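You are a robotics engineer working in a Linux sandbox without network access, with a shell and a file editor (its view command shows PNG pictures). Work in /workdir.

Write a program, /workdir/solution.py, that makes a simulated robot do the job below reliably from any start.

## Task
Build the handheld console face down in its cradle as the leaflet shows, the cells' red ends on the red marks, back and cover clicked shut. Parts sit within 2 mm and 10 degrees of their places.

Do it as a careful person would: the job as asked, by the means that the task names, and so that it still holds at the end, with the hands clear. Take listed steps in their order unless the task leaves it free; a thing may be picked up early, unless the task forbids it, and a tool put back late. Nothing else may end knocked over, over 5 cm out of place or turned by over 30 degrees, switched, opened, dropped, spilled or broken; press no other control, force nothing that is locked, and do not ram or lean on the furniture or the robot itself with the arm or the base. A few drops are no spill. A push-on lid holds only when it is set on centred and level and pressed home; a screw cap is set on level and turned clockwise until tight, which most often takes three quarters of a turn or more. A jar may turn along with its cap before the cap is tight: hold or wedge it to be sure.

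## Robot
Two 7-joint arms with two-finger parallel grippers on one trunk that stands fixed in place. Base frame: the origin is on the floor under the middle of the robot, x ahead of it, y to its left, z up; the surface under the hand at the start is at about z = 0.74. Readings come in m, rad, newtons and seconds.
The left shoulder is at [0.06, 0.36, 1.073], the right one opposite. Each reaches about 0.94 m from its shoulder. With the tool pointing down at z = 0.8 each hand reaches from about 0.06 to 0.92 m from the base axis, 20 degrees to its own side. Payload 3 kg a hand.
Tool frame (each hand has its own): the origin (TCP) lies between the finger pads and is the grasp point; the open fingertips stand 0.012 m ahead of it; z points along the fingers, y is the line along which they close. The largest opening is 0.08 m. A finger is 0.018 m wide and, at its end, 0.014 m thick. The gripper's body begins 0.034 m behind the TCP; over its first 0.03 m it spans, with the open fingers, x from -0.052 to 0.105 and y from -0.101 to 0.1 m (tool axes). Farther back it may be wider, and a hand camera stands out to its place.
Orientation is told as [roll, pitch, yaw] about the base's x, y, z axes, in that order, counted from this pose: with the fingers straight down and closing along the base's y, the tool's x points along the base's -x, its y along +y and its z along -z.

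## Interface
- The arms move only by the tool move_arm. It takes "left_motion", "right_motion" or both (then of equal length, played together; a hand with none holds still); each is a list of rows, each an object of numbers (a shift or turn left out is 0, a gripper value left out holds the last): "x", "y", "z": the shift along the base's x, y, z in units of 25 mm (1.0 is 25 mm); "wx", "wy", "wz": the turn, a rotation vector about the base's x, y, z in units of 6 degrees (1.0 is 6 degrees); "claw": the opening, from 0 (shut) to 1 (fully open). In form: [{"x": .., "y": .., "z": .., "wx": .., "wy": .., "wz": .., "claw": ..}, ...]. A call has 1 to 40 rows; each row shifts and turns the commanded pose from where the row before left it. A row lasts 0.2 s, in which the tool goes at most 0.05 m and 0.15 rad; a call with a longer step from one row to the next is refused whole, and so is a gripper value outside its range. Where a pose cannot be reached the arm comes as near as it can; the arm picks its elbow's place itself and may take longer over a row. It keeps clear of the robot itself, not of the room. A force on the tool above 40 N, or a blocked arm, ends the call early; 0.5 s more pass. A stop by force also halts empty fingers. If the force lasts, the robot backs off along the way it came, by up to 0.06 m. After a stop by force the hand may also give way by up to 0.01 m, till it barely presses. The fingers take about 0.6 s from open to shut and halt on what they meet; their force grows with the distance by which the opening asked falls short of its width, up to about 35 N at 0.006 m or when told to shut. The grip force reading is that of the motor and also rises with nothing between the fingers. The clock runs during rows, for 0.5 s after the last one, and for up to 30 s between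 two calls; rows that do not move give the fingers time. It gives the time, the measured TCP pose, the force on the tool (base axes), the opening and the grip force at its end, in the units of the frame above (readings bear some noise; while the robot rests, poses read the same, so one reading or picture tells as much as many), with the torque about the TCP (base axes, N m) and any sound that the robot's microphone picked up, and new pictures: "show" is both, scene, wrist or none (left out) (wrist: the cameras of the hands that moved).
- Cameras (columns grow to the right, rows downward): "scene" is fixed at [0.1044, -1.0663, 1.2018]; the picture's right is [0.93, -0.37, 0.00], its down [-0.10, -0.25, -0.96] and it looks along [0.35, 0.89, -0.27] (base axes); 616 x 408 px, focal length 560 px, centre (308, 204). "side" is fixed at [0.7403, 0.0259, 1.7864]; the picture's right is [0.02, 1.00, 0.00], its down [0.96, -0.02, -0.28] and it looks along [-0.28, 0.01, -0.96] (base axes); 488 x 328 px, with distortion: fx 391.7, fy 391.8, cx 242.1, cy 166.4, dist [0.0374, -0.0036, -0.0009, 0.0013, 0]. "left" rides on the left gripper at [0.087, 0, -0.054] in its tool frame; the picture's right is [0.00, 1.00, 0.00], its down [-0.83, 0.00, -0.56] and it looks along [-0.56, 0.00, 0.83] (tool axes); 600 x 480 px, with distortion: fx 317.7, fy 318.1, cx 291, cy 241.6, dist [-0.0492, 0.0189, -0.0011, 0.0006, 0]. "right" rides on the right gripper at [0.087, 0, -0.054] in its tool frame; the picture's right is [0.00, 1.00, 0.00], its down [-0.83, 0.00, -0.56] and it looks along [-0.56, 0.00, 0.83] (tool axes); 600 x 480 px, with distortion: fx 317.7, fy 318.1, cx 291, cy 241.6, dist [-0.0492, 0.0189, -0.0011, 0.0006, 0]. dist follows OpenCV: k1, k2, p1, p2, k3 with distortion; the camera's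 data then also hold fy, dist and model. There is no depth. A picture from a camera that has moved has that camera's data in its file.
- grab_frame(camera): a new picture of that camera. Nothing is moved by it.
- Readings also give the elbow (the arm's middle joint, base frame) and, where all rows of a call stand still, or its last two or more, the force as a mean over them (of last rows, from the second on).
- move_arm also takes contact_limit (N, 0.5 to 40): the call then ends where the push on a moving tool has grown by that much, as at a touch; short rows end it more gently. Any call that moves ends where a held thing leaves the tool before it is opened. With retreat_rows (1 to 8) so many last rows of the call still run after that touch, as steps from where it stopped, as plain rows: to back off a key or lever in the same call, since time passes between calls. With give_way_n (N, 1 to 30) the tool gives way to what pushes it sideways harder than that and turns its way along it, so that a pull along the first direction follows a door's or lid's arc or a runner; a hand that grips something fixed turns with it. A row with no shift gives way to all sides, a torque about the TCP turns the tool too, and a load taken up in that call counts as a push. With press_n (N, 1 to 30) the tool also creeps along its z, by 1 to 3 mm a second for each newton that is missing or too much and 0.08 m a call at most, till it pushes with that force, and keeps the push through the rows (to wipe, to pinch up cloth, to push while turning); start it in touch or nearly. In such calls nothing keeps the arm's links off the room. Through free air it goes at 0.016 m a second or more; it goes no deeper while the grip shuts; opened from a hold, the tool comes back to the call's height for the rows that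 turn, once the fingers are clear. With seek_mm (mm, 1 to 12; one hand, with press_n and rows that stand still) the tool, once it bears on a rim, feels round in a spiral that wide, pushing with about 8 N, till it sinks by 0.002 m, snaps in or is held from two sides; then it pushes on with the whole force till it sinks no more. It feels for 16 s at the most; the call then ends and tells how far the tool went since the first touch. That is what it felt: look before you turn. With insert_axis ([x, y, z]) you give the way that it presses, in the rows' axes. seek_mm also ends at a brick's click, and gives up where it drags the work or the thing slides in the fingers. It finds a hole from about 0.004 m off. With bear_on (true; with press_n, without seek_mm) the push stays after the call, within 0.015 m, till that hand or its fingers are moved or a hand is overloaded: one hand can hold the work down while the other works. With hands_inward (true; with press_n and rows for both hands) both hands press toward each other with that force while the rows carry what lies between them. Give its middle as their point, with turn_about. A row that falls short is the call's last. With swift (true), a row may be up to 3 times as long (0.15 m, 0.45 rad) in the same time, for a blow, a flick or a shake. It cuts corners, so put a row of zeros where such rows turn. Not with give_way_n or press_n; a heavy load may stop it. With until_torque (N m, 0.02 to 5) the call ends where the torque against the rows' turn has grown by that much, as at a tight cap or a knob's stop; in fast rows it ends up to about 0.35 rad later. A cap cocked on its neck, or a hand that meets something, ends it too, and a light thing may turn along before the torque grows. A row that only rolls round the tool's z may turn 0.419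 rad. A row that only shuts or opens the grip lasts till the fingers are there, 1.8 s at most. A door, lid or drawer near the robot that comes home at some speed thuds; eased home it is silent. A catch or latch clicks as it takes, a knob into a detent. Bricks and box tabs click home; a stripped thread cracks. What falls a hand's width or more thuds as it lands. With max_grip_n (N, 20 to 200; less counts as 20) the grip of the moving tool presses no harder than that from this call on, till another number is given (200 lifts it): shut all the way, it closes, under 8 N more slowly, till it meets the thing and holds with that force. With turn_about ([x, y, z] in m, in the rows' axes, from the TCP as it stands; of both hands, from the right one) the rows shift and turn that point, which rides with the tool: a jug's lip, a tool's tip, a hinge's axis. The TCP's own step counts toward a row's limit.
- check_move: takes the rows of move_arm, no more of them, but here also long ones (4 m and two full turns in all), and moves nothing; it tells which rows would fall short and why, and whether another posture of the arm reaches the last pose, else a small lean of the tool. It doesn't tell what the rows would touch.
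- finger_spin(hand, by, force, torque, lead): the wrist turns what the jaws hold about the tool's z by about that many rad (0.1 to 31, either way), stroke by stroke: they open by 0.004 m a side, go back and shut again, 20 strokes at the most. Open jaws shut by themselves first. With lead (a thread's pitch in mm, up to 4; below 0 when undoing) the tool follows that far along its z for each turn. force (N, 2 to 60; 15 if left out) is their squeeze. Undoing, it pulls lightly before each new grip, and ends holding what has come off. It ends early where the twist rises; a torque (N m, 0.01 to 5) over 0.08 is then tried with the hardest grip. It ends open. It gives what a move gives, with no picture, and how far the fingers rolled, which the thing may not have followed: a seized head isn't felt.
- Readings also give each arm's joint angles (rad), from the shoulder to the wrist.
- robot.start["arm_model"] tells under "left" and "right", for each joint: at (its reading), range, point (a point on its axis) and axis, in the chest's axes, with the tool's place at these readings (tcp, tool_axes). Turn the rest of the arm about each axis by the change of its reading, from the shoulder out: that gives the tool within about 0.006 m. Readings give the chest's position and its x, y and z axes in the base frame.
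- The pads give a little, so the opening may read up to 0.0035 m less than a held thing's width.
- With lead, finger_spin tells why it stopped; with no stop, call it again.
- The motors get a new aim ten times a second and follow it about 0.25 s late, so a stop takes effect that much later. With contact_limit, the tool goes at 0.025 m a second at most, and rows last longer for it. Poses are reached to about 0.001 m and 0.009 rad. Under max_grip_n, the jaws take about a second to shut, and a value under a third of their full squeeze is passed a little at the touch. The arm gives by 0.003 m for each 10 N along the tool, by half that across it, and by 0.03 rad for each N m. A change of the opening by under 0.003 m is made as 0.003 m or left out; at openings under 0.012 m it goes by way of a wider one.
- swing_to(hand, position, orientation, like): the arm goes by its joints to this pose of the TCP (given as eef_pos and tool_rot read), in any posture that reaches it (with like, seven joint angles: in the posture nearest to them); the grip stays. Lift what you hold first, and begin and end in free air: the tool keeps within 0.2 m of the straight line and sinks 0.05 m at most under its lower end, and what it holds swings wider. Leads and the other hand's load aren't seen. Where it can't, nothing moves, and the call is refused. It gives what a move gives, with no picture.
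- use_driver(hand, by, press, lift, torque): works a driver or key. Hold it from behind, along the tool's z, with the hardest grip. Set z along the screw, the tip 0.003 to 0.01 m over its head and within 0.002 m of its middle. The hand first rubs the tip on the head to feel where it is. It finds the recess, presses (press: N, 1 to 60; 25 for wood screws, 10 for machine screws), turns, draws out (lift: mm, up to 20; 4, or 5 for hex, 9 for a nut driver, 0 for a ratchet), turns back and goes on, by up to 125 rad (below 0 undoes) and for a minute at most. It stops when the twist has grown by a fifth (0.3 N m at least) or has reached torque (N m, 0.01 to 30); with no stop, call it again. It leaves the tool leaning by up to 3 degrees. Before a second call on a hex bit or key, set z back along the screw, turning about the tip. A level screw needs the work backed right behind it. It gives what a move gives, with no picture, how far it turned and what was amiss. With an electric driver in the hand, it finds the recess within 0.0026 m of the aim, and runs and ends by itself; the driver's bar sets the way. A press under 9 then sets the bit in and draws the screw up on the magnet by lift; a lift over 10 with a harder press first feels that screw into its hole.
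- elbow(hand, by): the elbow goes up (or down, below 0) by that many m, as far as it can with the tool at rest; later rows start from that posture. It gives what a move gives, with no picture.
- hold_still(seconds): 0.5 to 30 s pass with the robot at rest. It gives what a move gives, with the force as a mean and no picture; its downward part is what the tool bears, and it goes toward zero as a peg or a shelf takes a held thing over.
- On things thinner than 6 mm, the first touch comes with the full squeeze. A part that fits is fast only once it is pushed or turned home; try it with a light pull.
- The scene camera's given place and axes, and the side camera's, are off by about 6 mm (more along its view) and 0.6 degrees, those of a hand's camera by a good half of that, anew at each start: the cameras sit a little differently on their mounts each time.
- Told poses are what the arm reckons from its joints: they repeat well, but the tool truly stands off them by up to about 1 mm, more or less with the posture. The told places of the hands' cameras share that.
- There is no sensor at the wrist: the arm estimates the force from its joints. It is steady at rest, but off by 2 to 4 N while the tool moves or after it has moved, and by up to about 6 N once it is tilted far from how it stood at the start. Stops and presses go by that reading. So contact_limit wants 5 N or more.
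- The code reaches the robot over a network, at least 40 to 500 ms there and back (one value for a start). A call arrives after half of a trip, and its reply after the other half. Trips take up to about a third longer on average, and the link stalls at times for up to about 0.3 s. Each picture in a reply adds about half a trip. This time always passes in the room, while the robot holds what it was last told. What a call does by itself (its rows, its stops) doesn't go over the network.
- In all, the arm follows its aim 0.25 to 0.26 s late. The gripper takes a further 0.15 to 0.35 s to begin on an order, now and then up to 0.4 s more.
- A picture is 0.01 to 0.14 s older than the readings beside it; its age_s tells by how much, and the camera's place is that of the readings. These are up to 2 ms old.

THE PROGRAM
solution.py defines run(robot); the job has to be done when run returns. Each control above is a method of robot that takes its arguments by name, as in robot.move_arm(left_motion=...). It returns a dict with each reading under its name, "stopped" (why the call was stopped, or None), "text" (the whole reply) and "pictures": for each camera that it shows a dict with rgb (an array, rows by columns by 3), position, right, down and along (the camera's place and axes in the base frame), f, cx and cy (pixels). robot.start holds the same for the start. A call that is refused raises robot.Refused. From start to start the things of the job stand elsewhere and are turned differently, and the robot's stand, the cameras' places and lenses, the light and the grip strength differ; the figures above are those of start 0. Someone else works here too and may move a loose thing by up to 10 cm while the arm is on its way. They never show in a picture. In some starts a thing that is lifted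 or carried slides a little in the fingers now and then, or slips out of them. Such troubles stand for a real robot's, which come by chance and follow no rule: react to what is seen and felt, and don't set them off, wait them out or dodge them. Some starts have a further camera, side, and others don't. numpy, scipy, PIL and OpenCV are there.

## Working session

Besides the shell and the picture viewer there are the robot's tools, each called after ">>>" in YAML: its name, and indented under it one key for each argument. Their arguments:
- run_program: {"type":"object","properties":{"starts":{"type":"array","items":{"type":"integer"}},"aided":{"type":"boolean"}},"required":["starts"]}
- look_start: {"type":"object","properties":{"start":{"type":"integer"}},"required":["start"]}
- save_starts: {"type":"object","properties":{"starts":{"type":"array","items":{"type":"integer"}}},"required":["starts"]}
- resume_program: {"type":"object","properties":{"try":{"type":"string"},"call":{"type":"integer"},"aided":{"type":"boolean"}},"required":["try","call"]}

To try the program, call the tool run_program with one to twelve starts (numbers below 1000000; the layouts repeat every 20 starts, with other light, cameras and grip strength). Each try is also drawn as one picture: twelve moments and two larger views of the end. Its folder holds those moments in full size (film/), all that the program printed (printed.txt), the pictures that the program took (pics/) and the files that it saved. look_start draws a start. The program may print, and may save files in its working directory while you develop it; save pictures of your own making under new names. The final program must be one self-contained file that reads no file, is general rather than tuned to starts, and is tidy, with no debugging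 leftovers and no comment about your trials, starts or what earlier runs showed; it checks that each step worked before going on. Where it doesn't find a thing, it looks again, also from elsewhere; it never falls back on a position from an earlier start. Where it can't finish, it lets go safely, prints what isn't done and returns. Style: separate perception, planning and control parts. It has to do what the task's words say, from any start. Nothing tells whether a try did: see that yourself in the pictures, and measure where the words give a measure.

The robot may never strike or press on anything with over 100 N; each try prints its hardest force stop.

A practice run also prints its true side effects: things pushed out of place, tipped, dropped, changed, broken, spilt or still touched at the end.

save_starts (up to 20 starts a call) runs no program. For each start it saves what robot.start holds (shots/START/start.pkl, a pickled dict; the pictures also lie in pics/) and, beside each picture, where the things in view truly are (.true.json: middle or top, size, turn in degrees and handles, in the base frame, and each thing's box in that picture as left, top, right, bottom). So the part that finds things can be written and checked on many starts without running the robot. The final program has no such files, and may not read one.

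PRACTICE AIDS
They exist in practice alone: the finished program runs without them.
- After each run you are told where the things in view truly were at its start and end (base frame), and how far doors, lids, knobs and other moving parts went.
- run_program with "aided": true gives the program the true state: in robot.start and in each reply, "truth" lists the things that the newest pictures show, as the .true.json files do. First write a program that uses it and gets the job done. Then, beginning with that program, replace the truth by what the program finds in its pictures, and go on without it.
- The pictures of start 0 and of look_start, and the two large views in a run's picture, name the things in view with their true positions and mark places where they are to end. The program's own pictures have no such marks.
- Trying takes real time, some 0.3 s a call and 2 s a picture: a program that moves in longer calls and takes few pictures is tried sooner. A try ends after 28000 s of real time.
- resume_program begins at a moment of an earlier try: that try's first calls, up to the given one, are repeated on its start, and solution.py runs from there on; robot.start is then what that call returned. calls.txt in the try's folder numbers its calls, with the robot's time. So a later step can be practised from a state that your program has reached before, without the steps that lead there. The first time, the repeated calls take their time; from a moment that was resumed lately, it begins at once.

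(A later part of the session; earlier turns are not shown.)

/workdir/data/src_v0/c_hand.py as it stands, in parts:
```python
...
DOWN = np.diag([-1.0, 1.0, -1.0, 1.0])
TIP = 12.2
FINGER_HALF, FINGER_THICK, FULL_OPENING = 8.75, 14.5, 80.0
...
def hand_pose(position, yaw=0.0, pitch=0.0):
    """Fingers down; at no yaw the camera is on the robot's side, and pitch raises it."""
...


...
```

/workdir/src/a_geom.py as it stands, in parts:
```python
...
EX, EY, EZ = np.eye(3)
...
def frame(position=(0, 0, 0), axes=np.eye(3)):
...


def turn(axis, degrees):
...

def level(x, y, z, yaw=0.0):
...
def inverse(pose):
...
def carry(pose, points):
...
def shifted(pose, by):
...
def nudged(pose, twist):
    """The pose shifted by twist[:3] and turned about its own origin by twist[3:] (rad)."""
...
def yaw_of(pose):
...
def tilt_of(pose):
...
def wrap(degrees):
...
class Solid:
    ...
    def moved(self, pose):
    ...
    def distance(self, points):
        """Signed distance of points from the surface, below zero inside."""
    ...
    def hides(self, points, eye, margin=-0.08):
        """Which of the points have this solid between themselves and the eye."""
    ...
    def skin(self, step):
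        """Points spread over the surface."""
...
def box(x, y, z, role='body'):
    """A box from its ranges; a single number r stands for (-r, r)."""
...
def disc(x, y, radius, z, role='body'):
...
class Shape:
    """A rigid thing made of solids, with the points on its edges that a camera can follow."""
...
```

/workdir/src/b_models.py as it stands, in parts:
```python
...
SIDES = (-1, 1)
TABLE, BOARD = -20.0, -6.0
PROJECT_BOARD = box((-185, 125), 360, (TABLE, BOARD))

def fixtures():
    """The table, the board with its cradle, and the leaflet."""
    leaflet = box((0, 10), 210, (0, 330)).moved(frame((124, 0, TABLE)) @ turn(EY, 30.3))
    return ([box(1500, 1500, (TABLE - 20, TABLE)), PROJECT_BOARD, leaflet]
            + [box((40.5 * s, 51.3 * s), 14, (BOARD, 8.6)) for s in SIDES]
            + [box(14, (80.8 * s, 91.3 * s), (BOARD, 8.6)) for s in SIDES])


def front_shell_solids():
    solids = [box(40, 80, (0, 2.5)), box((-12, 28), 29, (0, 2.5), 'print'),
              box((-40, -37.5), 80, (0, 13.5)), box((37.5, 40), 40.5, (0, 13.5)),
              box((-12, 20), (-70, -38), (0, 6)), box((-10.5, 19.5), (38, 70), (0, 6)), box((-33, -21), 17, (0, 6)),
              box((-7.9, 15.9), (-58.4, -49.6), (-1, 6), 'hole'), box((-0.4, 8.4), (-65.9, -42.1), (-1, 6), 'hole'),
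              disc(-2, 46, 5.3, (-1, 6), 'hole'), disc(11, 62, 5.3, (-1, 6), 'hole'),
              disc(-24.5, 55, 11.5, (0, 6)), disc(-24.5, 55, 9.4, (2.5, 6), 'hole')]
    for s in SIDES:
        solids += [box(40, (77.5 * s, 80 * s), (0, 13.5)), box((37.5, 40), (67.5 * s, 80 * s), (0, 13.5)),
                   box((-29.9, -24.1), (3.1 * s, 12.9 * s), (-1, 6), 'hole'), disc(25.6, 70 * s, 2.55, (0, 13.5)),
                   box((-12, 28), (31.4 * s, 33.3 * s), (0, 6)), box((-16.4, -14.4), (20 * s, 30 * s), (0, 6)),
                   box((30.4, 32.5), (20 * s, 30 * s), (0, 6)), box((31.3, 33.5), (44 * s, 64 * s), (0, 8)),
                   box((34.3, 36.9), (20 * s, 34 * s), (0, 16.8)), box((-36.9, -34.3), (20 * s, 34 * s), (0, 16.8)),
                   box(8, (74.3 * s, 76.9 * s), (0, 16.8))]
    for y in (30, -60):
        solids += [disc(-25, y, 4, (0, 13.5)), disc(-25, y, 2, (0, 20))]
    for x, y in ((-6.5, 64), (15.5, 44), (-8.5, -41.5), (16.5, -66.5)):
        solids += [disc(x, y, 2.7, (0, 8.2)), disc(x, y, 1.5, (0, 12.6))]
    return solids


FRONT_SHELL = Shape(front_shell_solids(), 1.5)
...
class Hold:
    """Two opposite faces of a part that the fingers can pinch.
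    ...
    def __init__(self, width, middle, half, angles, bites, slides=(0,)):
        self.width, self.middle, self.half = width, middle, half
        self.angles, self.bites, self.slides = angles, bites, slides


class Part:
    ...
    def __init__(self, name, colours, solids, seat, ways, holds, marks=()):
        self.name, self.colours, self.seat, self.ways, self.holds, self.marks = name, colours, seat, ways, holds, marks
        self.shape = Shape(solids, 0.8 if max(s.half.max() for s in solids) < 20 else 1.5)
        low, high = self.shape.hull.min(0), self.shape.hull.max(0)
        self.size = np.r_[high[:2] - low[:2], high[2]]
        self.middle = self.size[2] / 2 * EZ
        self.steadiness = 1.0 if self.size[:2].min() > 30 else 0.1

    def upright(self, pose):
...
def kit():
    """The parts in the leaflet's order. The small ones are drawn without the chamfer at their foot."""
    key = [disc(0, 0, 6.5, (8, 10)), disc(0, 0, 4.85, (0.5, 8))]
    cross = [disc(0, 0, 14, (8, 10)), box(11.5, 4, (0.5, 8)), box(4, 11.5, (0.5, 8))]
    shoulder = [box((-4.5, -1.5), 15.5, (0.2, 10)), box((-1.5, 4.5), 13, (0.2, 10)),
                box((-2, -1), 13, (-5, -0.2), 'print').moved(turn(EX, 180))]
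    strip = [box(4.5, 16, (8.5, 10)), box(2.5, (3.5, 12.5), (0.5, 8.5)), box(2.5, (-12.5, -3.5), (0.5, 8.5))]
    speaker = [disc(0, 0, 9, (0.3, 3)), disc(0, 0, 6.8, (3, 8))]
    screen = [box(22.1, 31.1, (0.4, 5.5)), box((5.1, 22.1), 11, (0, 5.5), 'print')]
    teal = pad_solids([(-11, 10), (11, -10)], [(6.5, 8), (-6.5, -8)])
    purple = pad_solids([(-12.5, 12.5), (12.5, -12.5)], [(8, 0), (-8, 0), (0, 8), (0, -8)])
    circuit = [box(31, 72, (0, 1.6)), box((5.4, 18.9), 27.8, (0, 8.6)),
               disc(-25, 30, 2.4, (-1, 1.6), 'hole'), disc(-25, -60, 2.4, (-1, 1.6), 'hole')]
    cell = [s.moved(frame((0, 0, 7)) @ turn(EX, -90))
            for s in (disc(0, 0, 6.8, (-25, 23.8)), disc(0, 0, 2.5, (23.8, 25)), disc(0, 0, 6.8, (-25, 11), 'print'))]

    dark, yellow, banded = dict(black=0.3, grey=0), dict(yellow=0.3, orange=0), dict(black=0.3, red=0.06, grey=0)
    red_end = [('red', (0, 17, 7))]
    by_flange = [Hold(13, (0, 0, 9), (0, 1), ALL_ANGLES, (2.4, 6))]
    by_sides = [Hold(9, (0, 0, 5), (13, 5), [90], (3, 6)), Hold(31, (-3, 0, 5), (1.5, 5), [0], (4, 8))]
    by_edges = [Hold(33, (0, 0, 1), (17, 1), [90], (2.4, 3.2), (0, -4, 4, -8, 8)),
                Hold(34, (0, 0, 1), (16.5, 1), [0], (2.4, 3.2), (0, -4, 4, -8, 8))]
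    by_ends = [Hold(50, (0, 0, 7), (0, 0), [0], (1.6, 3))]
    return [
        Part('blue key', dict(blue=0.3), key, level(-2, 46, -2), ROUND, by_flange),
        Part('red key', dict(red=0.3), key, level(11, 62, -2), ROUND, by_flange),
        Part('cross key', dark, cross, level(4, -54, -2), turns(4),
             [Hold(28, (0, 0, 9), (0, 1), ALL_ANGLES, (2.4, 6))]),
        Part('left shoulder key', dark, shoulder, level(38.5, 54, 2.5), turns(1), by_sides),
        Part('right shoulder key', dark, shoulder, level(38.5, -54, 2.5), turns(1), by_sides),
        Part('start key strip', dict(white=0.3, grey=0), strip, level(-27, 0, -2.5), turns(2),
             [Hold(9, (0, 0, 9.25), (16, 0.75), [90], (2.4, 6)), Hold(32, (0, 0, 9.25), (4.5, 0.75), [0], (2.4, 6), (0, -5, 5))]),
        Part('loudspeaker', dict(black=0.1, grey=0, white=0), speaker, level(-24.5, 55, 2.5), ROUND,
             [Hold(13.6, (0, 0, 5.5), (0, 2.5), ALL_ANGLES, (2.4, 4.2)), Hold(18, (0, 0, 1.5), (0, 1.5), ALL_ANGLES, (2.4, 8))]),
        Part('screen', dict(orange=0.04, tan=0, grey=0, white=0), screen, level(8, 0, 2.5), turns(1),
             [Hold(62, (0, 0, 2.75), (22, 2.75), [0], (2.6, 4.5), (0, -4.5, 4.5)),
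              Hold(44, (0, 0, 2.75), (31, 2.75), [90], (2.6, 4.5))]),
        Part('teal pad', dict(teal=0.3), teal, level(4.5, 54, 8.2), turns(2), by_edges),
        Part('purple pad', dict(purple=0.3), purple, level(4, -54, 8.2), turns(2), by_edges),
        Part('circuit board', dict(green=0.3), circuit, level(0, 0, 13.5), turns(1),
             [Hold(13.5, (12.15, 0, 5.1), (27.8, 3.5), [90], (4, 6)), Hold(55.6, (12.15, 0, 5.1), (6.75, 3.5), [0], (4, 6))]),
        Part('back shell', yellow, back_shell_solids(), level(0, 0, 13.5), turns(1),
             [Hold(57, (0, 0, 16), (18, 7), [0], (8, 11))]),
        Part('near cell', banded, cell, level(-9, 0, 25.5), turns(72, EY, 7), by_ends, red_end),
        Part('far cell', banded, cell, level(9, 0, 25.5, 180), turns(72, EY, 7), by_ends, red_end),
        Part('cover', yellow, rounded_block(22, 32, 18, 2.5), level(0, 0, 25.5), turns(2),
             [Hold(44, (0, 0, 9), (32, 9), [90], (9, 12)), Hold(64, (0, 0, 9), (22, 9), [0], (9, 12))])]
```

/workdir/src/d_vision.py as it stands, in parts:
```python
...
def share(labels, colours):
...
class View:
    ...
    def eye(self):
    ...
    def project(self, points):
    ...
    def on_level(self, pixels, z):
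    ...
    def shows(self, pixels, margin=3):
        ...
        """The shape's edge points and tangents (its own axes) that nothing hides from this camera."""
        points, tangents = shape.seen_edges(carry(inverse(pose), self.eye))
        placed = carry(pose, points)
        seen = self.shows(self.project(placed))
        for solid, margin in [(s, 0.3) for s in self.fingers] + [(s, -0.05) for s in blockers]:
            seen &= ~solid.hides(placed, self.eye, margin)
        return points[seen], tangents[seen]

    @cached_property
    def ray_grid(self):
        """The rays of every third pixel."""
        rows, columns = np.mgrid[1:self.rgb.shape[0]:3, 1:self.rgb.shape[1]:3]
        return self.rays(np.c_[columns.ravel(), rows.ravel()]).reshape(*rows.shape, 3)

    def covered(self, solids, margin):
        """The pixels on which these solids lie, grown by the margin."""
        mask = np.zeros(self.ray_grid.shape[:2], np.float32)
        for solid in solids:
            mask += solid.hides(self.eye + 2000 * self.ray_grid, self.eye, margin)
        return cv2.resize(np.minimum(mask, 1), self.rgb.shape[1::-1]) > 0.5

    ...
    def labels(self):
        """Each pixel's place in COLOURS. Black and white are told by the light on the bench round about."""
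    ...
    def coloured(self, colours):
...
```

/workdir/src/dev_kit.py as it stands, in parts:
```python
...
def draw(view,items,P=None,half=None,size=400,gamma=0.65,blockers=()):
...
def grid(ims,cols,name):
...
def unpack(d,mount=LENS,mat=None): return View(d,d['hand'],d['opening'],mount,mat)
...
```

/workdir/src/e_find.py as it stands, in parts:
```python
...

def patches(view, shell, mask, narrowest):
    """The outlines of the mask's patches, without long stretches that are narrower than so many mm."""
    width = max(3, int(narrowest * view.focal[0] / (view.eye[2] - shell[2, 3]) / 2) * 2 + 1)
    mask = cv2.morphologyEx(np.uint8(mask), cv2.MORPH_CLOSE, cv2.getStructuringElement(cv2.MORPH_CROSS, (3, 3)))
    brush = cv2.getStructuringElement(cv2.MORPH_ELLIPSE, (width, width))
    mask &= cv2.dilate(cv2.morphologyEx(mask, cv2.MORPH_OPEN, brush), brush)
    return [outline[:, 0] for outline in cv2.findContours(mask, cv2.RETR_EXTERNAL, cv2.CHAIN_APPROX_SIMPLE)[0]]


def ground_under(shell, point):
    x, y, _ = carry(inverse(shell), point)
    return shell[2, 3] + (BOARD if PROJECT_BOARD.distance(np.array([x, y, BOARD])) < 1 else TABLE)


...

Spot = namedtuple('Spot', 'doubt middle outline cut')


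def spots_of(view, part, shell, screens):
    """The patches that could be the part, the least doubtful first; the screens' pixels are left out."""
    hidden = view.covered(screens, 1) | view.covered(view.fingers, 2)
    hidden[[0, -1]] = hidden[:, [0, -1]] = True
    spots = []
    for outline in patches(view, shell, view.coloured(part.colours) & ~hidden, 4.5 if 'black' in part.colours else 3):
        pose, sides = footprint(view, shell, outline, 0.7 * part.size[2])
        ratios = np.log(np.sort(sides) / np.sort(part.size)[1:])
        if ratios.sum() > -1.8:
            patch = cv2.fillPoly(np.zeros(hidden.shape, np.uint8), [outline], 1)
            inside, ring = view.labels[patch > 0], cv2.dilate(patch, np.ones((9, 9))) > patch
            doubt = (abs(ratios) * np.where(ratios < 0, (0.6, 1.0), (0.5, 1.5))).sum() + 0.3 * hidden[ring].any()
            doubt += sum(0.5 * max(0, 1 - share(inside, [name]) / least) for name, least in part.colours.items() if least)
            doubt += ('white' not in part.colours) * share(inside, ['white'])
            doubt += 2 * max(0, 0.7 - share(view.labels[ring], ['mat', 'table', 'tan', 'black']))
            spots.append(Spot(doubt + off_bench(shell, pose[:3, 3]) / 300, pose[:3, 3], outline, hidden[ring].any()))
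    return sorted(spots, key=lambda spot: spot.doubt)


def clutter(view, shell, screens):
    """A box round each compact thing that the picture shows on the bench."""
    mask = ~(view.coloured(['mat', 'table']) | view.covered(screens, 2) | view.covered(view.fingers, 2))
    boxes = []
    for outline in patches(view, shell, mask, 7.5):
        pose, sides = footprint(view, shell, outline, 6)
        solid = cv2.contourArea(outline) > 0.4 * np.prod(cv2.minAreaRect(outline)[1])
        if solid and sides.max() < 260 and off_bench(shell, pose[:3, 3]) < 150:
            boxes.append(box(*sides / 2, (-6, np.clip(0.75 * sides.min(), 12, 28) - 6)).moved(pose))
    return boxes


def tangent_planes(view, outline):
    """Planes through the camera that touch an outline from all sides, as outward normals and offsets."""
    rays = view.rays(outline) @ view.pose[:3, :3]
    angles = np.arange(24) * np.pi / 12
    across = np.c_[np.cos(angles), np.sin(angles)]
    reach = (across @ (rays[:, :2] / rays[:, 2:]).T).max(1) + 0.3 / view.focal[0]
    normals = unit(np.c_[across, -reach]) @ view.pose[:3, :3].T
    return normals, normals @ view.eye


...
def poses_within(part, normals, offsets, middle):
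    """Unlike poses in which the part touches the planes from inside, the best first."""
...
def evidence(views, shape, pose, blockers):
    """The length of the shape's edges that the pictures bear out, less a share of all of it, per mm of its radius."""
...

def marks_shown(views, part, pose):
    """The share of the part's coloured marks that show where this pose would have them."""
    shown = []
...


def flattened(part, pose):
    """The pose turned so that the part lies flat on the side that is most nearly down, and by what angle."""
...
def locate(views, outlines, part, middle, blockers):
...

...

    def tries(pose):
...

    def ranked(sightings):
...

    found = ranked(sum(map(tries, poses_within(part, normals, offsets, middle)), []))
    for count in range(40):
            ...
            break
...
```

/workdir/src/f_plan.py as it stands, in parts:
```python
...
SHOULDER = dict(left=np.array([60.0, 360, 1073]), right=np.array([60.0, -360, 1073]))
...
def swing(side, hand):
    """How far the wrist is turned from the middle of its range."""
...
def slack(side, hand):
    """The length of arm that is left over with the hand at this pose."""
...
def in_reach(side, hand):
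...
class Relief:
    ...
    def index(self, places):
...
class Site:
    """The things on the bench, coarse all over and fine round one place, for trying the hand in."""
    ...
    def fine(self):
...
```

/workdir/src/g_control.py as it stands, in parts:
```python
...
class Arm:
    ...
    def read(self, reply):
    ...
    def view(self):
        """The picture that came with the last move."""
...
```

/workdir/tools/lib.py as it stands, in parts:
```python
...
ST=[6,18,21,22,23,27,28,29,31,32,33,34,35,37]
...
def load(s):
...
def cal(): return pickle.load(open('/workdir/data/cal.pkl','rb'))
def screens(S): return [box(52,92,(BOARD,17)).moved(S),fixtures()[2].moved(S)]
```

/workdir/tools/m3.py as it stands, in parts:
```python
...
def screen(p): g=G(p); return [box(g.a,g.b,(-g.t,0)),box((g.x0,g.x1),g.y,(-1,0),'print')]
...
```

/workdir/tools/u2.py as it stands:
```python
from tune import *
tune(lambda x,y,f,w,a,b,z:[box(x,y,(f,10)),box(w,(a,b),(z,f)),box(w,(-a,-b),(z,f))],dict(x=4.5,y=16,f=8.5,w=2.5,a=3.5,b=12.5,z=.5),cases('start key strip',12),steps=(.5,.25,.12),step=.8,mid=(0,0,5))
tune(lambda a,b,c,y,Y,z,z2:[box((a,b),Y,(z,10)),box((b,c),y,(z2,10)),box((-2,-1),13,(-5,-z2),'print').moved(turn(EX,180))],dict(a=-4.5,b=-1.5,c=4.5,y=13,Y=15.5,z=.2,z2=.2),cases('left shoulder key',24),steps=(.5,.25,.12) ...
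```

```bash
cd /workdir && python - <<'E'
t=open('src/b_models.py').read()
t=t.replace("box(11.5, 4, (0.5, 8)), box(4, 11.5, (0.5, 8))","box(11.3, 3.85, (1.2, 8)), box(3.85, 11.3, (1.2, 8))")
t=t.replace("""shoulder = [box((-4.5, -1.5), 15.5, (0.2, 10)), box((-1.5, 4.5), 13, (0.2, 10)),
                box((-2, -1), 13, (-5, -0.2), 'print')""","""shoulder = [box((-4.5, -1.7), 15.35, (1, 10)), box((-1.7, 4.5), 13, (1, 10)),
                box((-2.2, -1.2), 13, (-5, -1), 'print')""")
t=t.replace("disc(0, 0, 9, (0.3, 3)), disc(0, 0, 6.8, (3, 8))","disc(0, 0, 9, (0.5, 3)), disc(0, 0, 6.9, (3, 8))")
open('src/b_models.py','w').write(t)
t=open('src/e_find.py').read()
old=t[t.index("    found = ranked(sum(map(tries"):]
new='''    guesses = poses_within(part, normals, offsets, middle)
    guesses += [level(*carry(pose, part.middle)[:2], middle[2] - 0.7 * part.size[2], yaw_of(pose)) for pose in guesses[:2]]
    found = ranked(sum(map(tries, guesses), []))
    for count in range(40):
        if count >= 6 and found[0].support > 0.48:
            break
        jolt = random.normal(0, np.r_[1.2, 1.2, 1.2, 3.5 / np.sqrt(part.size @ part.size - part.size ** 2)])
        chosen = found[random.integers(min(len(found), 1 + count % 4 * 2))].pose
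        found = ranked(found + tries(chosen @ nudged(frame(part.middle), jolt) @ frame(-part.middle)))
    return ranked(found + tries(spun(views, part, found[0].pose, 45, blockers)))
'''
t=t.replace(old,new).replace("def marks_shown","""def spun(views, part, pose, reach, blockers=()):
    \"\"\"The pose turned about its z to where the pictures bear it out best.\"\"\"
    poses = [pose @ turn(EZ, angle) for angle in np.arange(-reach, reach + 0.1, 2.5)]
    return max(poses, key=lambda p: evidence(views, part.shape, p, blockers))


def marks_shown""")
open('src/e_find.py','w').write(t)
E
cd tools; export OMP_NUM_THREADS=1; python t4.py | grep -v "near cell [0-9]* [0-9]* \[" | cut -c1-130; python - <<'E'
from lib import *
R=pickle.load(open('/workdir/data/loc.pkl','rb'))
print([(r[0],float(round((yaw_of(r[3][0].pose)-r[4]['yaw']+45)%90-45,1))) for r in R if r[2]=='cross key' and r[3] and r[4]['tilt']==0])
E
sed -i '/^K=/d;/^for c/d;/r=min/d;/^import tune/d;/^T.stiff/d;/r=14/d;/r=9,/d' u1.py; sed -i '/a=-4.5/d' u2.py; (python u1.py > /tmp/u1.txt 2>&1 & python u2.py > /tmp/u2.txt 2>&1; wait); cat /tmp/u1.txt /tmp/u2.txt
```

```text
blue key 14 [-0.35  0.02  0.35] [-0.51 -0.05  0.18] [-0.52  0.03  0.54] [0.48 0.53 0.57] [1.8  2.83 3.2 ] [0.97 1.19 2.09]
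red key 14 [-0.23  0.06  0.52] [-0.21 -0.06  0.4 ] [-0.34  0.02  0.61] [0.49 0.56 0.67] [2.5  3.11 3.54] [1.   1.19 1.32]
   cross key 28 5 [ 0.4 -0.5  0.2] tilt 50 51 sup 0.36 w 0.66 gap 1.00 50
cross key 13 [-0.21  0.12  0.75] [-0.68 -0.07  0.46] [-0.32 -0.07  0.41] [0.36 0.58 0.64] [0.66 2.93 3.78] [1.31 1.73 2.7 ]
   left shoulder key 18 9 [-0.8 -0.4  0.7] tilt 82 90 sup 0.49 w 1.41 gap 0.13 100
   left shoulder key 27 4 [ 0.1 -0.1 -0.2] tilt 0 0 sup 0.38 w 1.63 gap 0.82 90
left shoulder key 26 [-0.78  0.02  0.47] [-0.97  0.02  0.66] [-0.73 -0.07  1.04] [0.38 0.52 0.62] [1.41 2.51 3.51] [1.05 1.54 3.  
   start key strip 27 0 [ 2.1 -1.6 -2.8] tilt 40 74 sup 0.29 w -1.52 gap 0.31 12
   start key strip 34 0 [-7.5  0.7  9.4] tilt 90 74 sup 0.13 w -2.18 gap 0.31 90
start key strip 14 [-7.51  0.04  2.09] [-1.61 -0.14  0.67] [-2.8  -0.14  9.38] [0.13 0.56 0.62] [-2.18  3.02  3.84] [1.12 1.46 4.1
loudspeaker 13 [-0.49  0.04  0.76] [-0.26  0.09  0.46] [-0.26  0.22  0.62] [0.52 0.56 0.64] [1.91 4.81 5.56] [0.88 1.18 1.56]
screen 14 [-0.28  0.01  0.23] [-0.44 -0.01  0.39] [0.01 0.27 0.72] [0.57 0.63 0.72] [3.79 4.14 4.96] [0.83 1.08 1.15]
teal pad 11 [-0.55  0.04  0.5 ] [-0.36 -0.06  0.57] [-0.35  0.06  0.65] [0.48 0.52 0.6 ] [3.22 4.23 4.91] [1.18 1.58 4.69]
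purple pad 3 [-0.17  0.05  0.42] [-0.27  0.09  0.46] [-0.36 -0.2  -0.02] [0.52 0.52 0.53] [5.03 5.2  5.24] [1.68 1.78 1.88]
circuit board 3 [-0.35  0.08  0.39] [-0.19 -0.04  0.02] [0.15 0.2  0.3 ] [0.59 0.59 0.64] [4.12 4.19 4.82] [1.5  1.65 1.7 ]
back shell 14 [-0.25 -0.07  0.29] [-0.83 -0.04  0.41] [-0.58 -0.36 -0.05] [0.45 0.58 0.61] [4.14 5.72 6.35] [ 4.17  4.55 17.8 ]
near cell 11 [-0.46  0.07  0.35] [-0.69 -0.25  0.01] [-0.43  0.04  0.39] [0.5  0.58 0.66] [3.47 3.9  4.56] [0.76 0.87 1.03]
cover 14 [-0.5   0.06  0.78] [-0.32 -0.05  0.51] [-0.7  -0.27  0.23] [0.53 0.59 0.67] [2.68 3.11 3.99] [1.23 1.79 2.19]
[(28, 11, 'penlight cell', None)]
[(6, -0.1), (21, -0.6), (22, -0.7), (23, -1.5), (27, -0.6), (29, -1.4), (31, 0.0), (32, -0.5), (34, -1.1), (35, 2.2), (37, 0.1)]
start 0.6
0.651 {'r': 6.62, 'f': 8.24, 'a': 4.23, 'z': 0.38}
  centre err [ 0.03  0.   -0.16]
start 0.575
0.596 {'x': 4.63, 'y': 16.13, 'f': 9.0, 'w': 2.5, 'a': 3.37, 'b': 12.5, 'z': 1.0}
  centre err [ 0.13 -0.08 -0.26]
```

```bash
cd /workdir && python - <<'E'
t=open('src/b_models.py').read()
t=t.replace("key = [disc(0, 0, 6.5, (8, 10)), disc(0, 0, 4.85, (0.5, 8))]","key = [disc(0, 0, 6.55, (8.2, 10)), disc(0, 0, 4.4, (0.5, 8.2))]")
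t=t.replace("[box(4.5, 16, (8.5, 10)), box(2.5, (3.5, 12.5), (0.5, 8.5)), box(2.5, (-12.5, -3.5), (0.5, 8.5))]","[box(4.55, 16.05, (8.7, 10)), box(2.5, (3.45, 12.5), (1, 8.7)), box(2.5, (-12.5, -3.45), (1, 8.7))]")
open('src/b_models.py','w').write(t)
t=open('src/e_find.py').read()
old=t[t.index('def patches'):t.index('def ground_under')]
new='''def thick(view, shell, mask, narrowest):
    """The mask without long stretches that are narrower than so many mm."""
    width = max(3, int(narrowest * view.focal[0] / (view.eye[2] - shell[2, 3]) / 2) * 2 + 1)
    mask = cv2.morphologyEx(np.uint8(mask), cv2.MORPH_CLOSE, cv2.getStructuringElement(cv2.MORPH_CROSS, (3, 3)))
    brush = cv2.getStructuringElement(cv2.MORPH_ELLIPSE, (width, width))
    return mask & cv2.dilate(cv2.morphologyEx(mask, cv2.MORPH_OPEN, brush), brush)


def outlines_in(mask):
    return [outline[:, 0] for outline in cv2.findContours(mask, cv2.RETR_EXTERNAL, cv2.CHAIN_APPROX_SIMPLE)[0]]


'''
t=t.replace(old,new)
t=t.replace('''    spots = []
    for outline in patches(view, shell, view.coloured(part.colours) & ~hidden, 4.5 if 'black' in part.colours else 3):
''','''    telling = [name for name, least in part.colours.items() if least and name != 'black']
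    mask = thick(view, shell, view.coloured(part.colours) & ~hidden, 4.5) | thick(view, shell, view.coloured(telling) & ~hidden, 0)
    spots = []
    for outline in outlines_in(mask):
''').replace("patches(view, shell, mask, 7.5)","outlines_in(thick(view, shell, mask, 7.5))")
open('src/e_find.py','w').write(t)
E
cd tools; export OMP_NUM_THREADS=1; python t4.py strip,round | cut -c1-130; python t2.py | grep '\['; cat > t9.py <<'E'
from lib import *
C=cal(); ims=[]
for s,k in((6,1),(22,2),(33,5),(28,6),(34,4),(27,0),(35,3),(18,7)):
    D=load(s); d=D['survey'][k]; S,m,mat=C[s,d['side']]; v=unpack(d,m,mat)
    ims+=[draw(v,[(Shape([b],2),np.eye(4)) for b in clutter(v,S,screens(S))],size=480)]
grid(ims,4,'a')
E
python t9.py
```

```text
blue key 14 [-0.47  0.01  0.32] [-0.52 -0.01  0.25] [-0.57 -0.07  0.41] [0.43 0.59 0.63] [1.41 3.2  3.58] [0.95 1.04 1.78]
red key 14 [-0.28  0.03  0.26] [-0.17  0.01  0.4 ] [-0.49 -0.12  0.38] [0.56 0.63 0.69] [2.91 3.73 4.15] [0.96 1.06 1.17]
   start key strip 27 0 [-1.1  0.4 -0.1] tilt 90 74 sup 0.36 w 0.84 gap 1.13 71
start key strip 14 [-1.08  0.06  0.72] [-0.25 -0.05  0.48] [-0.71 -0.23  0.45] [0.36 0.58 0.65] [-0.48  3.38  4.  ] [1.11 1.3  2.9
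[]
6 3.1s  [loudspeaker 0.38 n2 vs 0.45 penlight cell]
18 3.0s  [cross key 0.49 n2 vs 0.51 penlight cell] [left shoulder key 0.18 n7 vs 0.33 cross key]
23 3.7s  [left shoulder key 0.15 n6 vs 0.16 start key strip]
28 3.1s  [cross key 0.38 n5 vs 0.50 shoulder key] [near cell 0.53 n1 vs 0.98 shoulder key]
29 3.0s  [loudspeaker 0.31 n2 vs 0.24 shoulder key]
31 3.3s  [start key strip 0.83 n4 vs 0.88 loudspeaker]
33 2.9s  [cross key 0.56 n2 vs 0.49 shoulder key]
34 2.9s  [loudspeaker 0.29 n2 vs 0.19 round key]
37 3.1s  [blue key 0.54 n4 vs 3.33 [ -43. -547.]]
```

View /workdir/view/a.png

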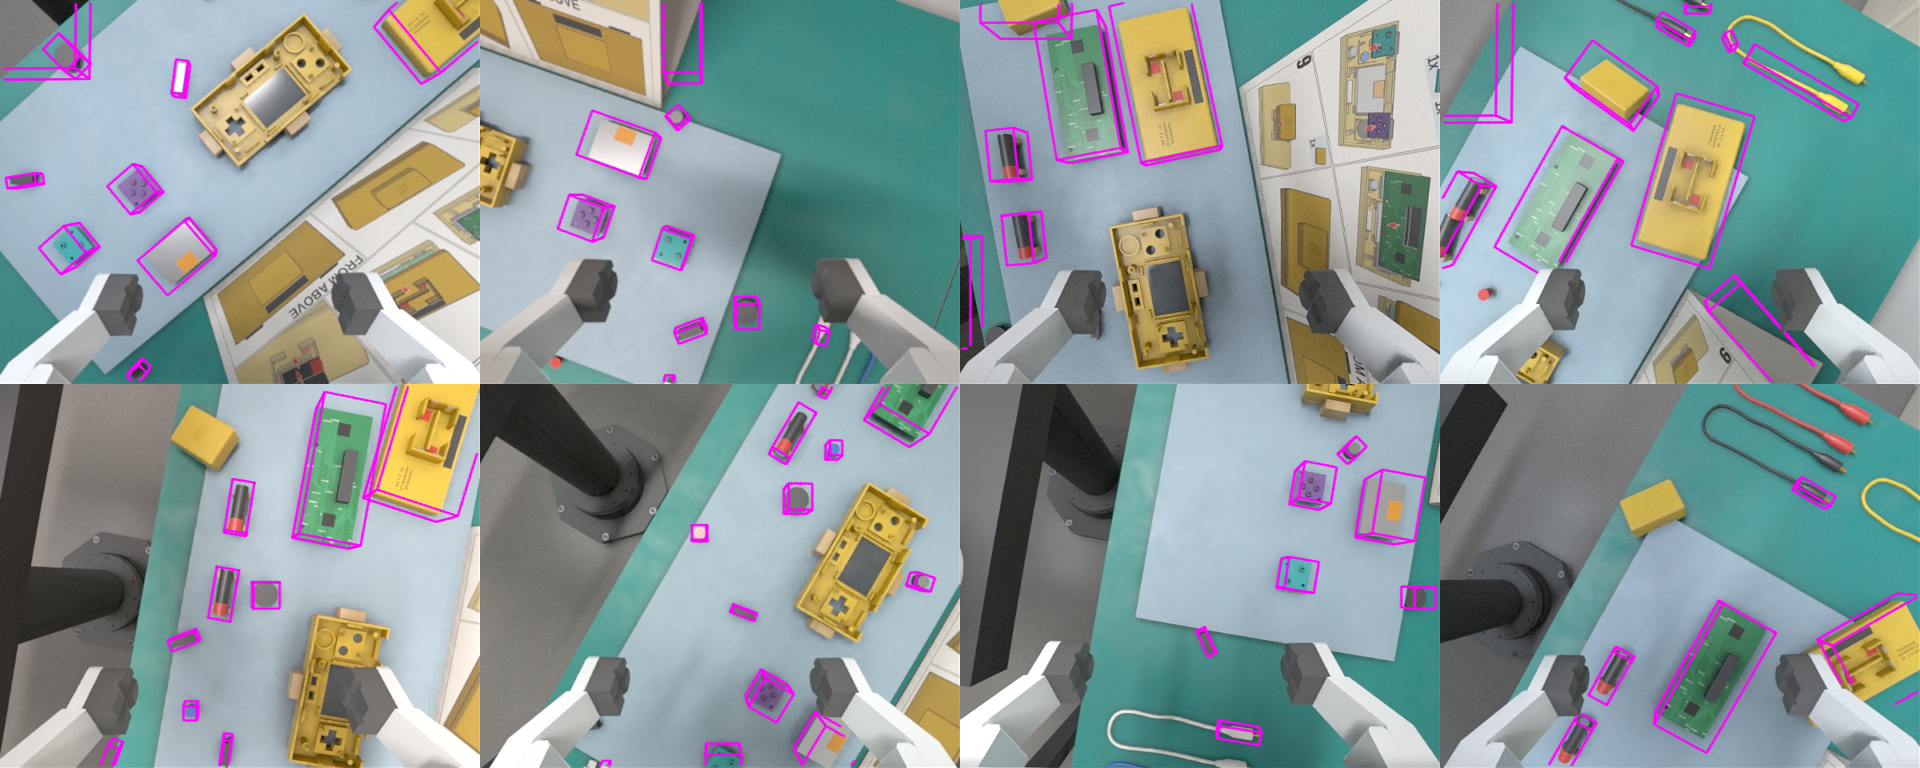

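```bash
cd /workdir && python - <<'E'
t=open('src/d_vision.py').read()
old=t[t.index('    def covered(self'):t.index('    @cached_property\n    def labels')]
new='''    def covered(self, solids, margin, floor):
        """The pixels on which these solids, grown by the margin, lie in front of a floor at this height."""
        ends = self.eye + self.ray_grid * ((floor - self.eye[2]) / np.minimum(self.ray_grid[..., 2:], -0.05))
        mask = np.any([solid.hides(ends, self.eye, margin) for solid in solids], 0)
        return cv2.resize(np.float32(mask), self.rgb.shape[1::-1]) > 0.5

'''
open('src/d_vision.py','w').write(t.replace(old,new))

t=open('src/b_models.py').read()
old=t[t.index('def fixtures'):t.index('def front_shell_solids')]
new='''LEAFLET = box((0, 200), 210, (0, 330)).moved(frame((124, 0, TABLE)) @ turn(EY, 30.3))
BEYOND_TABLE = box((-3000, -248), 3000, (TABLE, TABLE + 1))
CRADLE = ([box((40.5 * s, 51.3 * s), 14, (BOARD, 8.6)) for s in SIDES]
          + [box(14, (80.8 * s, 91.3 * s), (BOARD, 8.6)) for s in SIDES])
FIXTURES = [box(1500, 1500, (TABLE - 20, TABLE)), PROJECT_BOARD, LEAFLET] + CRADLE


'''
t=t.replace("\n\n"+old,new)
t=t.replace("Hold(13, (0, 0, 9), (0, 1)","Hold(13, (0, 0, 9), (1, 1)").replace("Hold(28, (0, 0, 9), (0, 1)","Hold(28, (0, 0, 9), (1, 1)").replace("(0, 2.5), ALL","(1, 2.5), ALL").replace("(0, 1.5), ALL","(1, 1.5), ALL")
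t=t.replace("Hold(50, (0, 0, 7), (0, 0), [0], (1.6, 3))","Hold(50, (0, 0, 7), (2.5, 2.5), [0], (4, 5.5))")
t=t.replace("Hold(57, (0, 0, 16), (18, 7), [0], (8, 11))","Hold(58, (0, 0, 17), (18, 5), [0], (6.5, 8.5))")
t=t.replace("        self.middle = self.size[2] / 2 * EZ\n","        self.middle = self.size[2] / 2 * EZ\n        self.skin = np.r_[self.shape.skin, self.shape.hull[self.shape.hull[:, 2] < low[2] + 0.01] * (1, 1, 0)]\n")
open('src/b_models.py','w').write(t)

t=open('src/e_find.py').read()
old=t[t.index('def ground_under'):t.index('def tangent_planes')]
new='''Spot = namedtuple('Spot', 'doubt middle outline cut')


class Bench:
    """What is known of the bench: the front shell's pose, the parts seated in it, and boxes round the loose things."""

    def __init__(self, shell):
        self.shell, self.seated, self.boxes = shell, [], []

    def placed(self, solids):
        return [solid.moved(self.shell) for solid in solids]

    def contents(self):
        return [solid for part in self.seated for solid in part.shape.placed(self.shell @ part.seat)]

    def fixed(self):
        return self.placed(FIXTURES + FRONT_SHELL.bodies) + self.contents()

    def ground(self, point):
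        """The height of the table, the board or the shell's plates under a point."""
        x, y, _ = carry(inverse(self.shell), point)
        on_board = PROJECT_BOARD.distance(np.array([x, y, BOARD])) < 1
        return self.shell[2, 3] + (6 if self.on_console(point) else BOARD if on_board else TABLE)

    def on_console(self, point):
        return (abs(carry(inverse(self.shell), point)[:2]) < (40, 80)).all()

    def off_board(self, point):
        return PROJECT_BOARD.distance(carry(inverse(self.shell), point))

    def hidden(self, view, screens):
        """The pixels that show the fingers, the leaflet, what is beyond the table, or one of the screens."""
        return view.covered(view.fingers + self.placed([LEAFLET, BEYOND_TABLE]) + screens, 1.5, self.shell[2, 3] + TABLE)

    def console_screens(self):
        return self.placed([box(40, 80, (BOARD, 14))] + CRADLE) + [s for s in self.contents() if s.half.max() > 17]

    def footprint(self, view, outline, height):
        """The level pose and the sides of the rectangle round an outline, for a thing seen at this height."""
        z = self.ground(view.on_level(outline.mean(0), self.shell[2, 3])[0]) + height
        (x, y), sides, yaw = cv2.minAreaRect(np.float32(view.on_level(outline, z)[:, :2]))
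        return level(x, y, z, yaw), np.array(sides) + 0.01

    def spots(self, view, part, screens=None):
        """The patches of the picture that could be the part, the least doubtful first."""
        hidden = self.hidden(view, self.console_screens() if screens is None else screens)
        hidden[[0, -1]] = hidden[:, [0, -1]] = True
        telling = [name for name, least in part.colours.items() if least and name != 'black']
        mask = (thick(view, self.shell, view.coloured(part.colours) & ~hidden, 4.5)
                | thick(view, self.shell, view.coloured(telling) & ~hidden, 0))
        spots = []
        for outline in outlines_in(mask):
            pose, sides = self.footprint(view, outline, 0.7 * part.size[2])
            ratios = np.log(np.sort(sides) / np.sort(part.size)[1:])
            if ratios.sum() > -1.8:
                patch = cv2.fillPoly(np.zeros(hidden.shape, np.uint8), [outline], 1)
                inside, ring = view.labels[patch > 0], cv2.dilate(patch, np.ones((9, 9))) > patch
                doubt = (abs(ratios) * np.where(ratios < 0, (0.6, 1.0), (0.5, 1.5))).sum() + 0.3 * hidden[ring].any()
                doubt += sum(0.5 * max(0, 1 - share(inside, [name]) / least) for name, least in part.colours.items() if least)
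                doubt += ('white' not in part.colours) * share(inside, ['white'])
                doubt += 0.8 * max(0, 0.7 - share(view.labels[ring], ['mat', 'table', 'tan', 'black']))
                spots.append(Spot(doubt + self.off_board(pose[:3, 3]) / 300, pose[:3, 3], outline, hidden[ring].any()))
        return sorted(spots, key=lambda spot: spot.doubt)

    def note(self, view, screens=()):
        """Renews the boxes round the compact things that a picture from above shows; the screens get none."""
        def plainly_shown(solid):
            corners = solid.skin(1000)
            return view.shows(view.project(corners)).all() and not any(f.hides(corners, view.eye).any() for f in view.fingers)

        self.boxes = [solid for solid in self.boxes if not plainly_shown(solid)
                      and all(solid.distance(screen.pose[:3, 3]) > 0 for screen in screens)]
        mask = ~(view.coloured(['mat', 'table']) | self.hidden(view, self.console_screens() + list(screens)))
        for outline in outlines_in(thick(view, self.shell, mask, 7.5)):
            pose, sides = self.footprint(view, outline, 6)
            compact = cv2.contourArea(outline) > 0.45 * np.prod(cv2.minAreaRect(outline)[1])
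            if compact and sides.max() < 260 and self.off_board(pose[:3, 3]) < 150:
                self.boxes.append(box(*sides / 2, (-6, np.clip(0.6 * sides.min(), 12, 28) - 6)).moved(pose))


'''
open('src/e_find.py','w').write(t.replace(old,new))

t=open('src/f_plan.py').read()
t+='''

Transfer = namedtuple('Transfer', 'side hold grasp opening goal drop')
SEATING_PITCHES = (0, -5, 5, -10, 10, -15, 15, -22, 22, -30, 30)


def released(hold):
    """The opening that lets go of a part."""
    return max(hold.width + 3.6, 13.0)


def grasp_at(hold, angle, pitch, slide):
    """The hand's pose in the part's axes, at the least bite."""
    border = min(hold.half / (abs(np.array([np.sin(np.radians(pitch)), np.cos(np.radians(pitch))])) + 1e-9))
    return hand_pose(hold.middle, angle, pitch) @ frame((slide, 0, hold.bites[0] - border - TIP))


def strain(side, hand):
    """A cost that grows as the arm nears the end of its reach or its wrist's range."""
    return max(0, 30 - slack(side, hand)) / 30 + max(0, abs(swing(side, hand)) - 120) / 30


class Planner:
    """Plans how a part gets from where it lies into its seat, or to a better place to be taken from."""

    def __init__(self, bench, part, pose, side, boxes):
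        self.bench, self.part, self.pose, self.side = bench, part, pose, side
        self.solids = bench.fixed() + boxes
        self.around = Site(self.solids, pose[:3, 3])
        self.with_part = Site(self.solids + part.shape.placed(pose), pose[:3, 3])
        self.seat = bench.shell @ part.seat

    @cached_property
    def seat_grasps(self):
        """(cost, side, hold, grasp, room) of the grasps with which the part can be let go over its seat."""
        site, found = Site(self.bench.fixed(), self.seat[:3, 3]), []
        for hold in self.part.holds:
            for angle, flip, pitch, slide in product(hold.angles, (0, 180), SEATING_PITCHES, hold.slides):
                grasp = grasp_at(hold, angle + flip, pitch, slide)
                sides = [side for side in SHOULDER if in_reach(side, self.seat @ grasp)]
                if sides:
                    room = site.room(self.seat @ grasp, hold.width, released(hold))
                    cost = max(0, -room) + 0.1 * abs(pitch) + 0.03 * abs(slide) - 0.2 * np.clip(room, 0, hold.extra)
                    found += [(cost + strain(side, self.seat @ grasp), side, hold, grasp, room) for side in sides]
        return sorted(found, key=lambda f: f[0])

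    def take(self, pose, hold, grasp, spare):
        """The grasp, made deeper by up to the spare length, and the opening to approach with; or None."""
        for opening in (min(FULL_OPENING, hold.width + 9), released(hold) + 0.4):
            def room(deeper):
                hand = pose @ grasp @ frame(deeper * EZ)
                return min(self.around.room(hand, hold.width, opening), self.with_part.room(hand, opening, opening))

            if room(0) >= 0:
                deeper = np.clip(min(spare, room(0)), 0, hold.extra)
                return grasp @ frame(deeper * EZ * (room(deeper) > -0.01)), opening
        return None

    def seatings(self, leeway):
        """Transfers straight into the seat that cost at most the leeway more than the best grasp, the best first."""
        options = []
        for cost, side, hold, grasp, room in self.seat_grasps:
            if cost < self.seat_grasps[0][0] + leeway and len(options) < 1500:
                for way in self.part.ways:
                    hand = self.pose @ way @ grasp
                    if hand[2, 2] < -0.8 and in_reach(side, hand):
                        effort = 0.003 * abs(swing(side, hand) - swing(side, self.seat @ grasp)) + 0.3 * (side != self.side)
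                        options.append((cost + effort + strain(side, hand) + 0.03 * tilt_of(hand @ DOWN), side, hold, grasp, room, way))
        for _, side, hold, grasp, room, way in sorted(options, key=lambda o: o[0]):
            taken = self.take(self.pose @ way, hold, grasp, room)
            if taken:
                yield Transfer(side, hold, way @ taken[0], taken[1], self.part.seat @ inverse(way), max(0, -room))

    def restagings(self, place):
        """Transfers that set the part down at the place as nearly upright as can be, the best first."""
        site, options = Site(self.solids, place), []
        for hold, flip in product(self.part.holds, (0, 180)):
            for angle, pitch in product(hold.angles[::1 if tilt_of(self.pose) > 5 else 2], range(-180, 180, 6)):
                axes = self.pose @ hand_pose((0, 0, 0), angle + flip, pitch)
                lean, roll = tilt_of(axes @ DOWN), abs(axes[2, 1])
                if lean < 50 and roll < 0.6:
                    for put, slide in product({np.clip(pitch, *limits) for limits in ((-30, 47), (-24, 40), (-15, 25))}, (0, -3, 3, -6, 6)):
                        cost = 0.1 * abs(pitch - put) + 0.02 * (lean + abs(put)) + 0.06 * abs(slide) + 4 * roll
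                        options.append((cost, hold, angle + flip, pitch, put, slide))
        for _, hold, angle, pitch, put, slide in sorted(options, key=lambda o: o[0]):
            grasp = grasp_at(hold, angle, pitch, slide)
            sides = [side for side in sorted(SHOULDER, key=lambda s: s != self.side) if in_reach(side, self.pose @ grasp)]
            if sides and self.take(self.pose, hold, grasp, 0):
                for side in sorted(sides, key=lambda s: strain(s, self.pose @ grasp)):
                    transfer = self.set_down(site, side, hold, grasp, put, place)
                    if transfer:
                        yield transfer

    def set_down(self, site, side, hold, grasp, pitch, place):
        """The transfer that ends with the hand at this pitch and the part on the place, turned as for its seat; or None."""
        def goal_at(yaw):
            goal = hand_pose((0, 0, 0), yaw, pitch) @ inverse(grasp)
            points = carry(goal, self.part.skin)
            return shifted(goal, place - np.r_[carry(goal, self.part.middle)[:2], points[:, 2].min() - 0.4])

        def awkwardness(goal):
            turned = min(abs(wrap(yaw_of(goal @ way) - yaw_of(self.seat))) for way in self.part.ways[:4])
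            return strain(side, goal @ grasp) + 0.003 * (turned + abs(swing(side, goal @ grasp) - swing(side, self.pose @ grasp)))

        for goal in sorted((g for g in map(goal_at, range(0, 360, 15)) if in_reach(side, g @ grasp)), key=awkwardness):
            room = site.room(goal @ grasp, hold.width, released(hold))
            if room > -1.0 and site.fine.room(carry(goal, self.part.skin)) > -1:
                deeper, opening = self.take(self.pose, hold, grasp, room)
                return Transfer(side, hold, deeper, opening, inverse(self.bench.shell) @ goal, max(0, -room))
        return None


def free_places(bench, sides):
    """Places on the board that the arms reach well, those with the most room round them first."""
    solids = bench.boxes + bench.console_screens() + bench.placed([LEAFLET])
    places = carry(bench.shell, [(x, y, BOARD) for x in range(-150, 80, 10) for y in range(-300, 301, 10)])
    room = np.min([solid.distance(places + 3 * EZ) for solid in solids], 0)
    far = np.max([np.linalg.norm((places - SHOULDER[side])[:, :2], axis=1) for side in sides], 0)
    worth = np.minimum(room, 70) - np.maximum(far - 700, 0) - 0.03 * np.linalg.norm(places - bench.shell[:3, 3], axis=1)
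    chosen = []
    for place in places[np.argsort(-worth)[:400]]:
        if all(np.linalg.norm(place - other) > 45 for other in chosen):
            chosen.append(place)
    return chosen[:4]
'''
open('src/f_plan.py','w').write(t)
t=open('src/b_models.py').read()
t=t.replace("        self.width, self.middle, self.half = width, middle, half\n        self.angles, self.bites, self.slides = angles, bites, slides\n","        self.width, self.middle, self.half = width, middle, np.array(half)\n        self.angles, self.bites, self.slides, self.extra = angles, bites, slides, bites[1] - bites[0]\n")
open('src/b_models.py','w').write(t)
E
cd tools; sed -i 's/^def screens.*/def spots_of(v,part,S,_=None): return Bench(S).spots(v,part)\ndef screens(S): return None/' lib.py; cat > p1.py <<'E'
from lib import *
import json
from multiprocessing import Pool
C=cal(); R=pickle.load(open('/workdir/data/loc.pkl','rb')); order=kit()
def desc(P,T,final):
    h=P.pose@T.grasp; g=P.bench.shell@T.goal; return f'{T.side[0]} w{T.hold.width} o{T.opening-T.hold.width:.0f} lean{tilt_of(h@DOWN):.0f}>{tilt_of(g@T.grasp@DOWN):.0f} drop{T.drop:.1f}'+('' if final else f' tilt{tilt_of(P.pose):.0f}>{tilt_of(g):.0f}')
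def plan(B,part,pose,side='right'):
    out=''
    for k in range(4):
        t0=time.time(); P=Planner(B,part,pose,side,B.boxes)
        T=next(P.seatings(1.5),None) if tilt_of(pose)<5 else None
        if T: return out+'SEAT '+desc(P,T,1)+' %.0fs'%(time.time()-t0)
        for place in free_places(B,SHOULDER):
            T=next(P.restagings(place),None)
            if T: break
        if not T: return out+'NONE'
        out+='['+desc(P,T,0)+' %.0fs] '%(time.time()-t0); pose=B.shell@T.goal; side=T.side
        if tilt_of(pose)<45: pose=level(*pose[:2,3],B.shell[2,3]-6,yaw_of(pose))
        else:
            pose=flattened(part,pose)[0]; pose=shifted(pose,(B.shell[2,3]-6-carry(pose,part.skin)[:,2].min())*EZ)
    return out
def one(s):
    D=load(s); out=[]
    for r in R:
        if r[0]!=s or not r[3]: continue
        c=D['close'][r[1]]; side=c['views'][0]['side']; S,m,mat=C[s,side]; B=Bench(S); part=[p for p in order if p.name==r[2]][0]; B.seated=order[:order.index(part)]
        if s not in(6,22) and tilt_of(r[3][0].pose)<5: continue
        for d in D['survey']: B.note(unpack(d,*C[s,d['side']][1:]))
        B.note(unpack(c['views'][0],m,mat),part.shape.placed(r[3][0].pose))
        out.append(f'{s} {r[2]}: '+plan(B,part,r[3][0].pose,side))
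    return out
if __name__=='__main__':
    for o in sum(Pool(2).map(one,ST,1),[]): print(o)
E
OMP_NUM_THREADS=1 timeout 570 python p1.py
```

```text
6 start key strip: SEAT r w9 o9 lean0>0 drop9.0 0s
6 blue key: SEAT r w13 o9 lean0>0 drop3.2 0s
6 red key: SEAT r w13 o9 lean0>0 drop8.5 0s
22 start key strip: SEAT l w9 o9 lean0>0 drop9.0 0s
22 red key: SEAT l w13 o9 lean0>0 drop8.5 0s
22 blue key: SEAT l w13 o9 lean0>0 drop3.2 0s
23 start key strip: [r w32 o9 lean48>24 drop0.0 tilt72>0 0s] SEAT r w9 o9 lean0>0 drop9.0 0s
23 blue key: [l w13 o4 lean28>47 drop0.0 tilt76>1 0s] SEAT l w13 o9 lean0>0 drop3.2 0s
27 start key strip: [r w32 o9 lean18>47 drop0.5 tilt90>25 0s] SEAT r w9 o9 lean0>0 drop9.0 0s
28 start key strip: NONE
31 start key strip: [r w32 o9 lean10>47 drop0.0 tilt70>13 0s] SEAT r w9 o9 lean0>0 drop9.0 0s
34 start key strip: [r w32 o9 lean24>47 drop0.4 tilt72>1 0s] SEAT r w9 o9 lean0>0 drop9.0 0s
```

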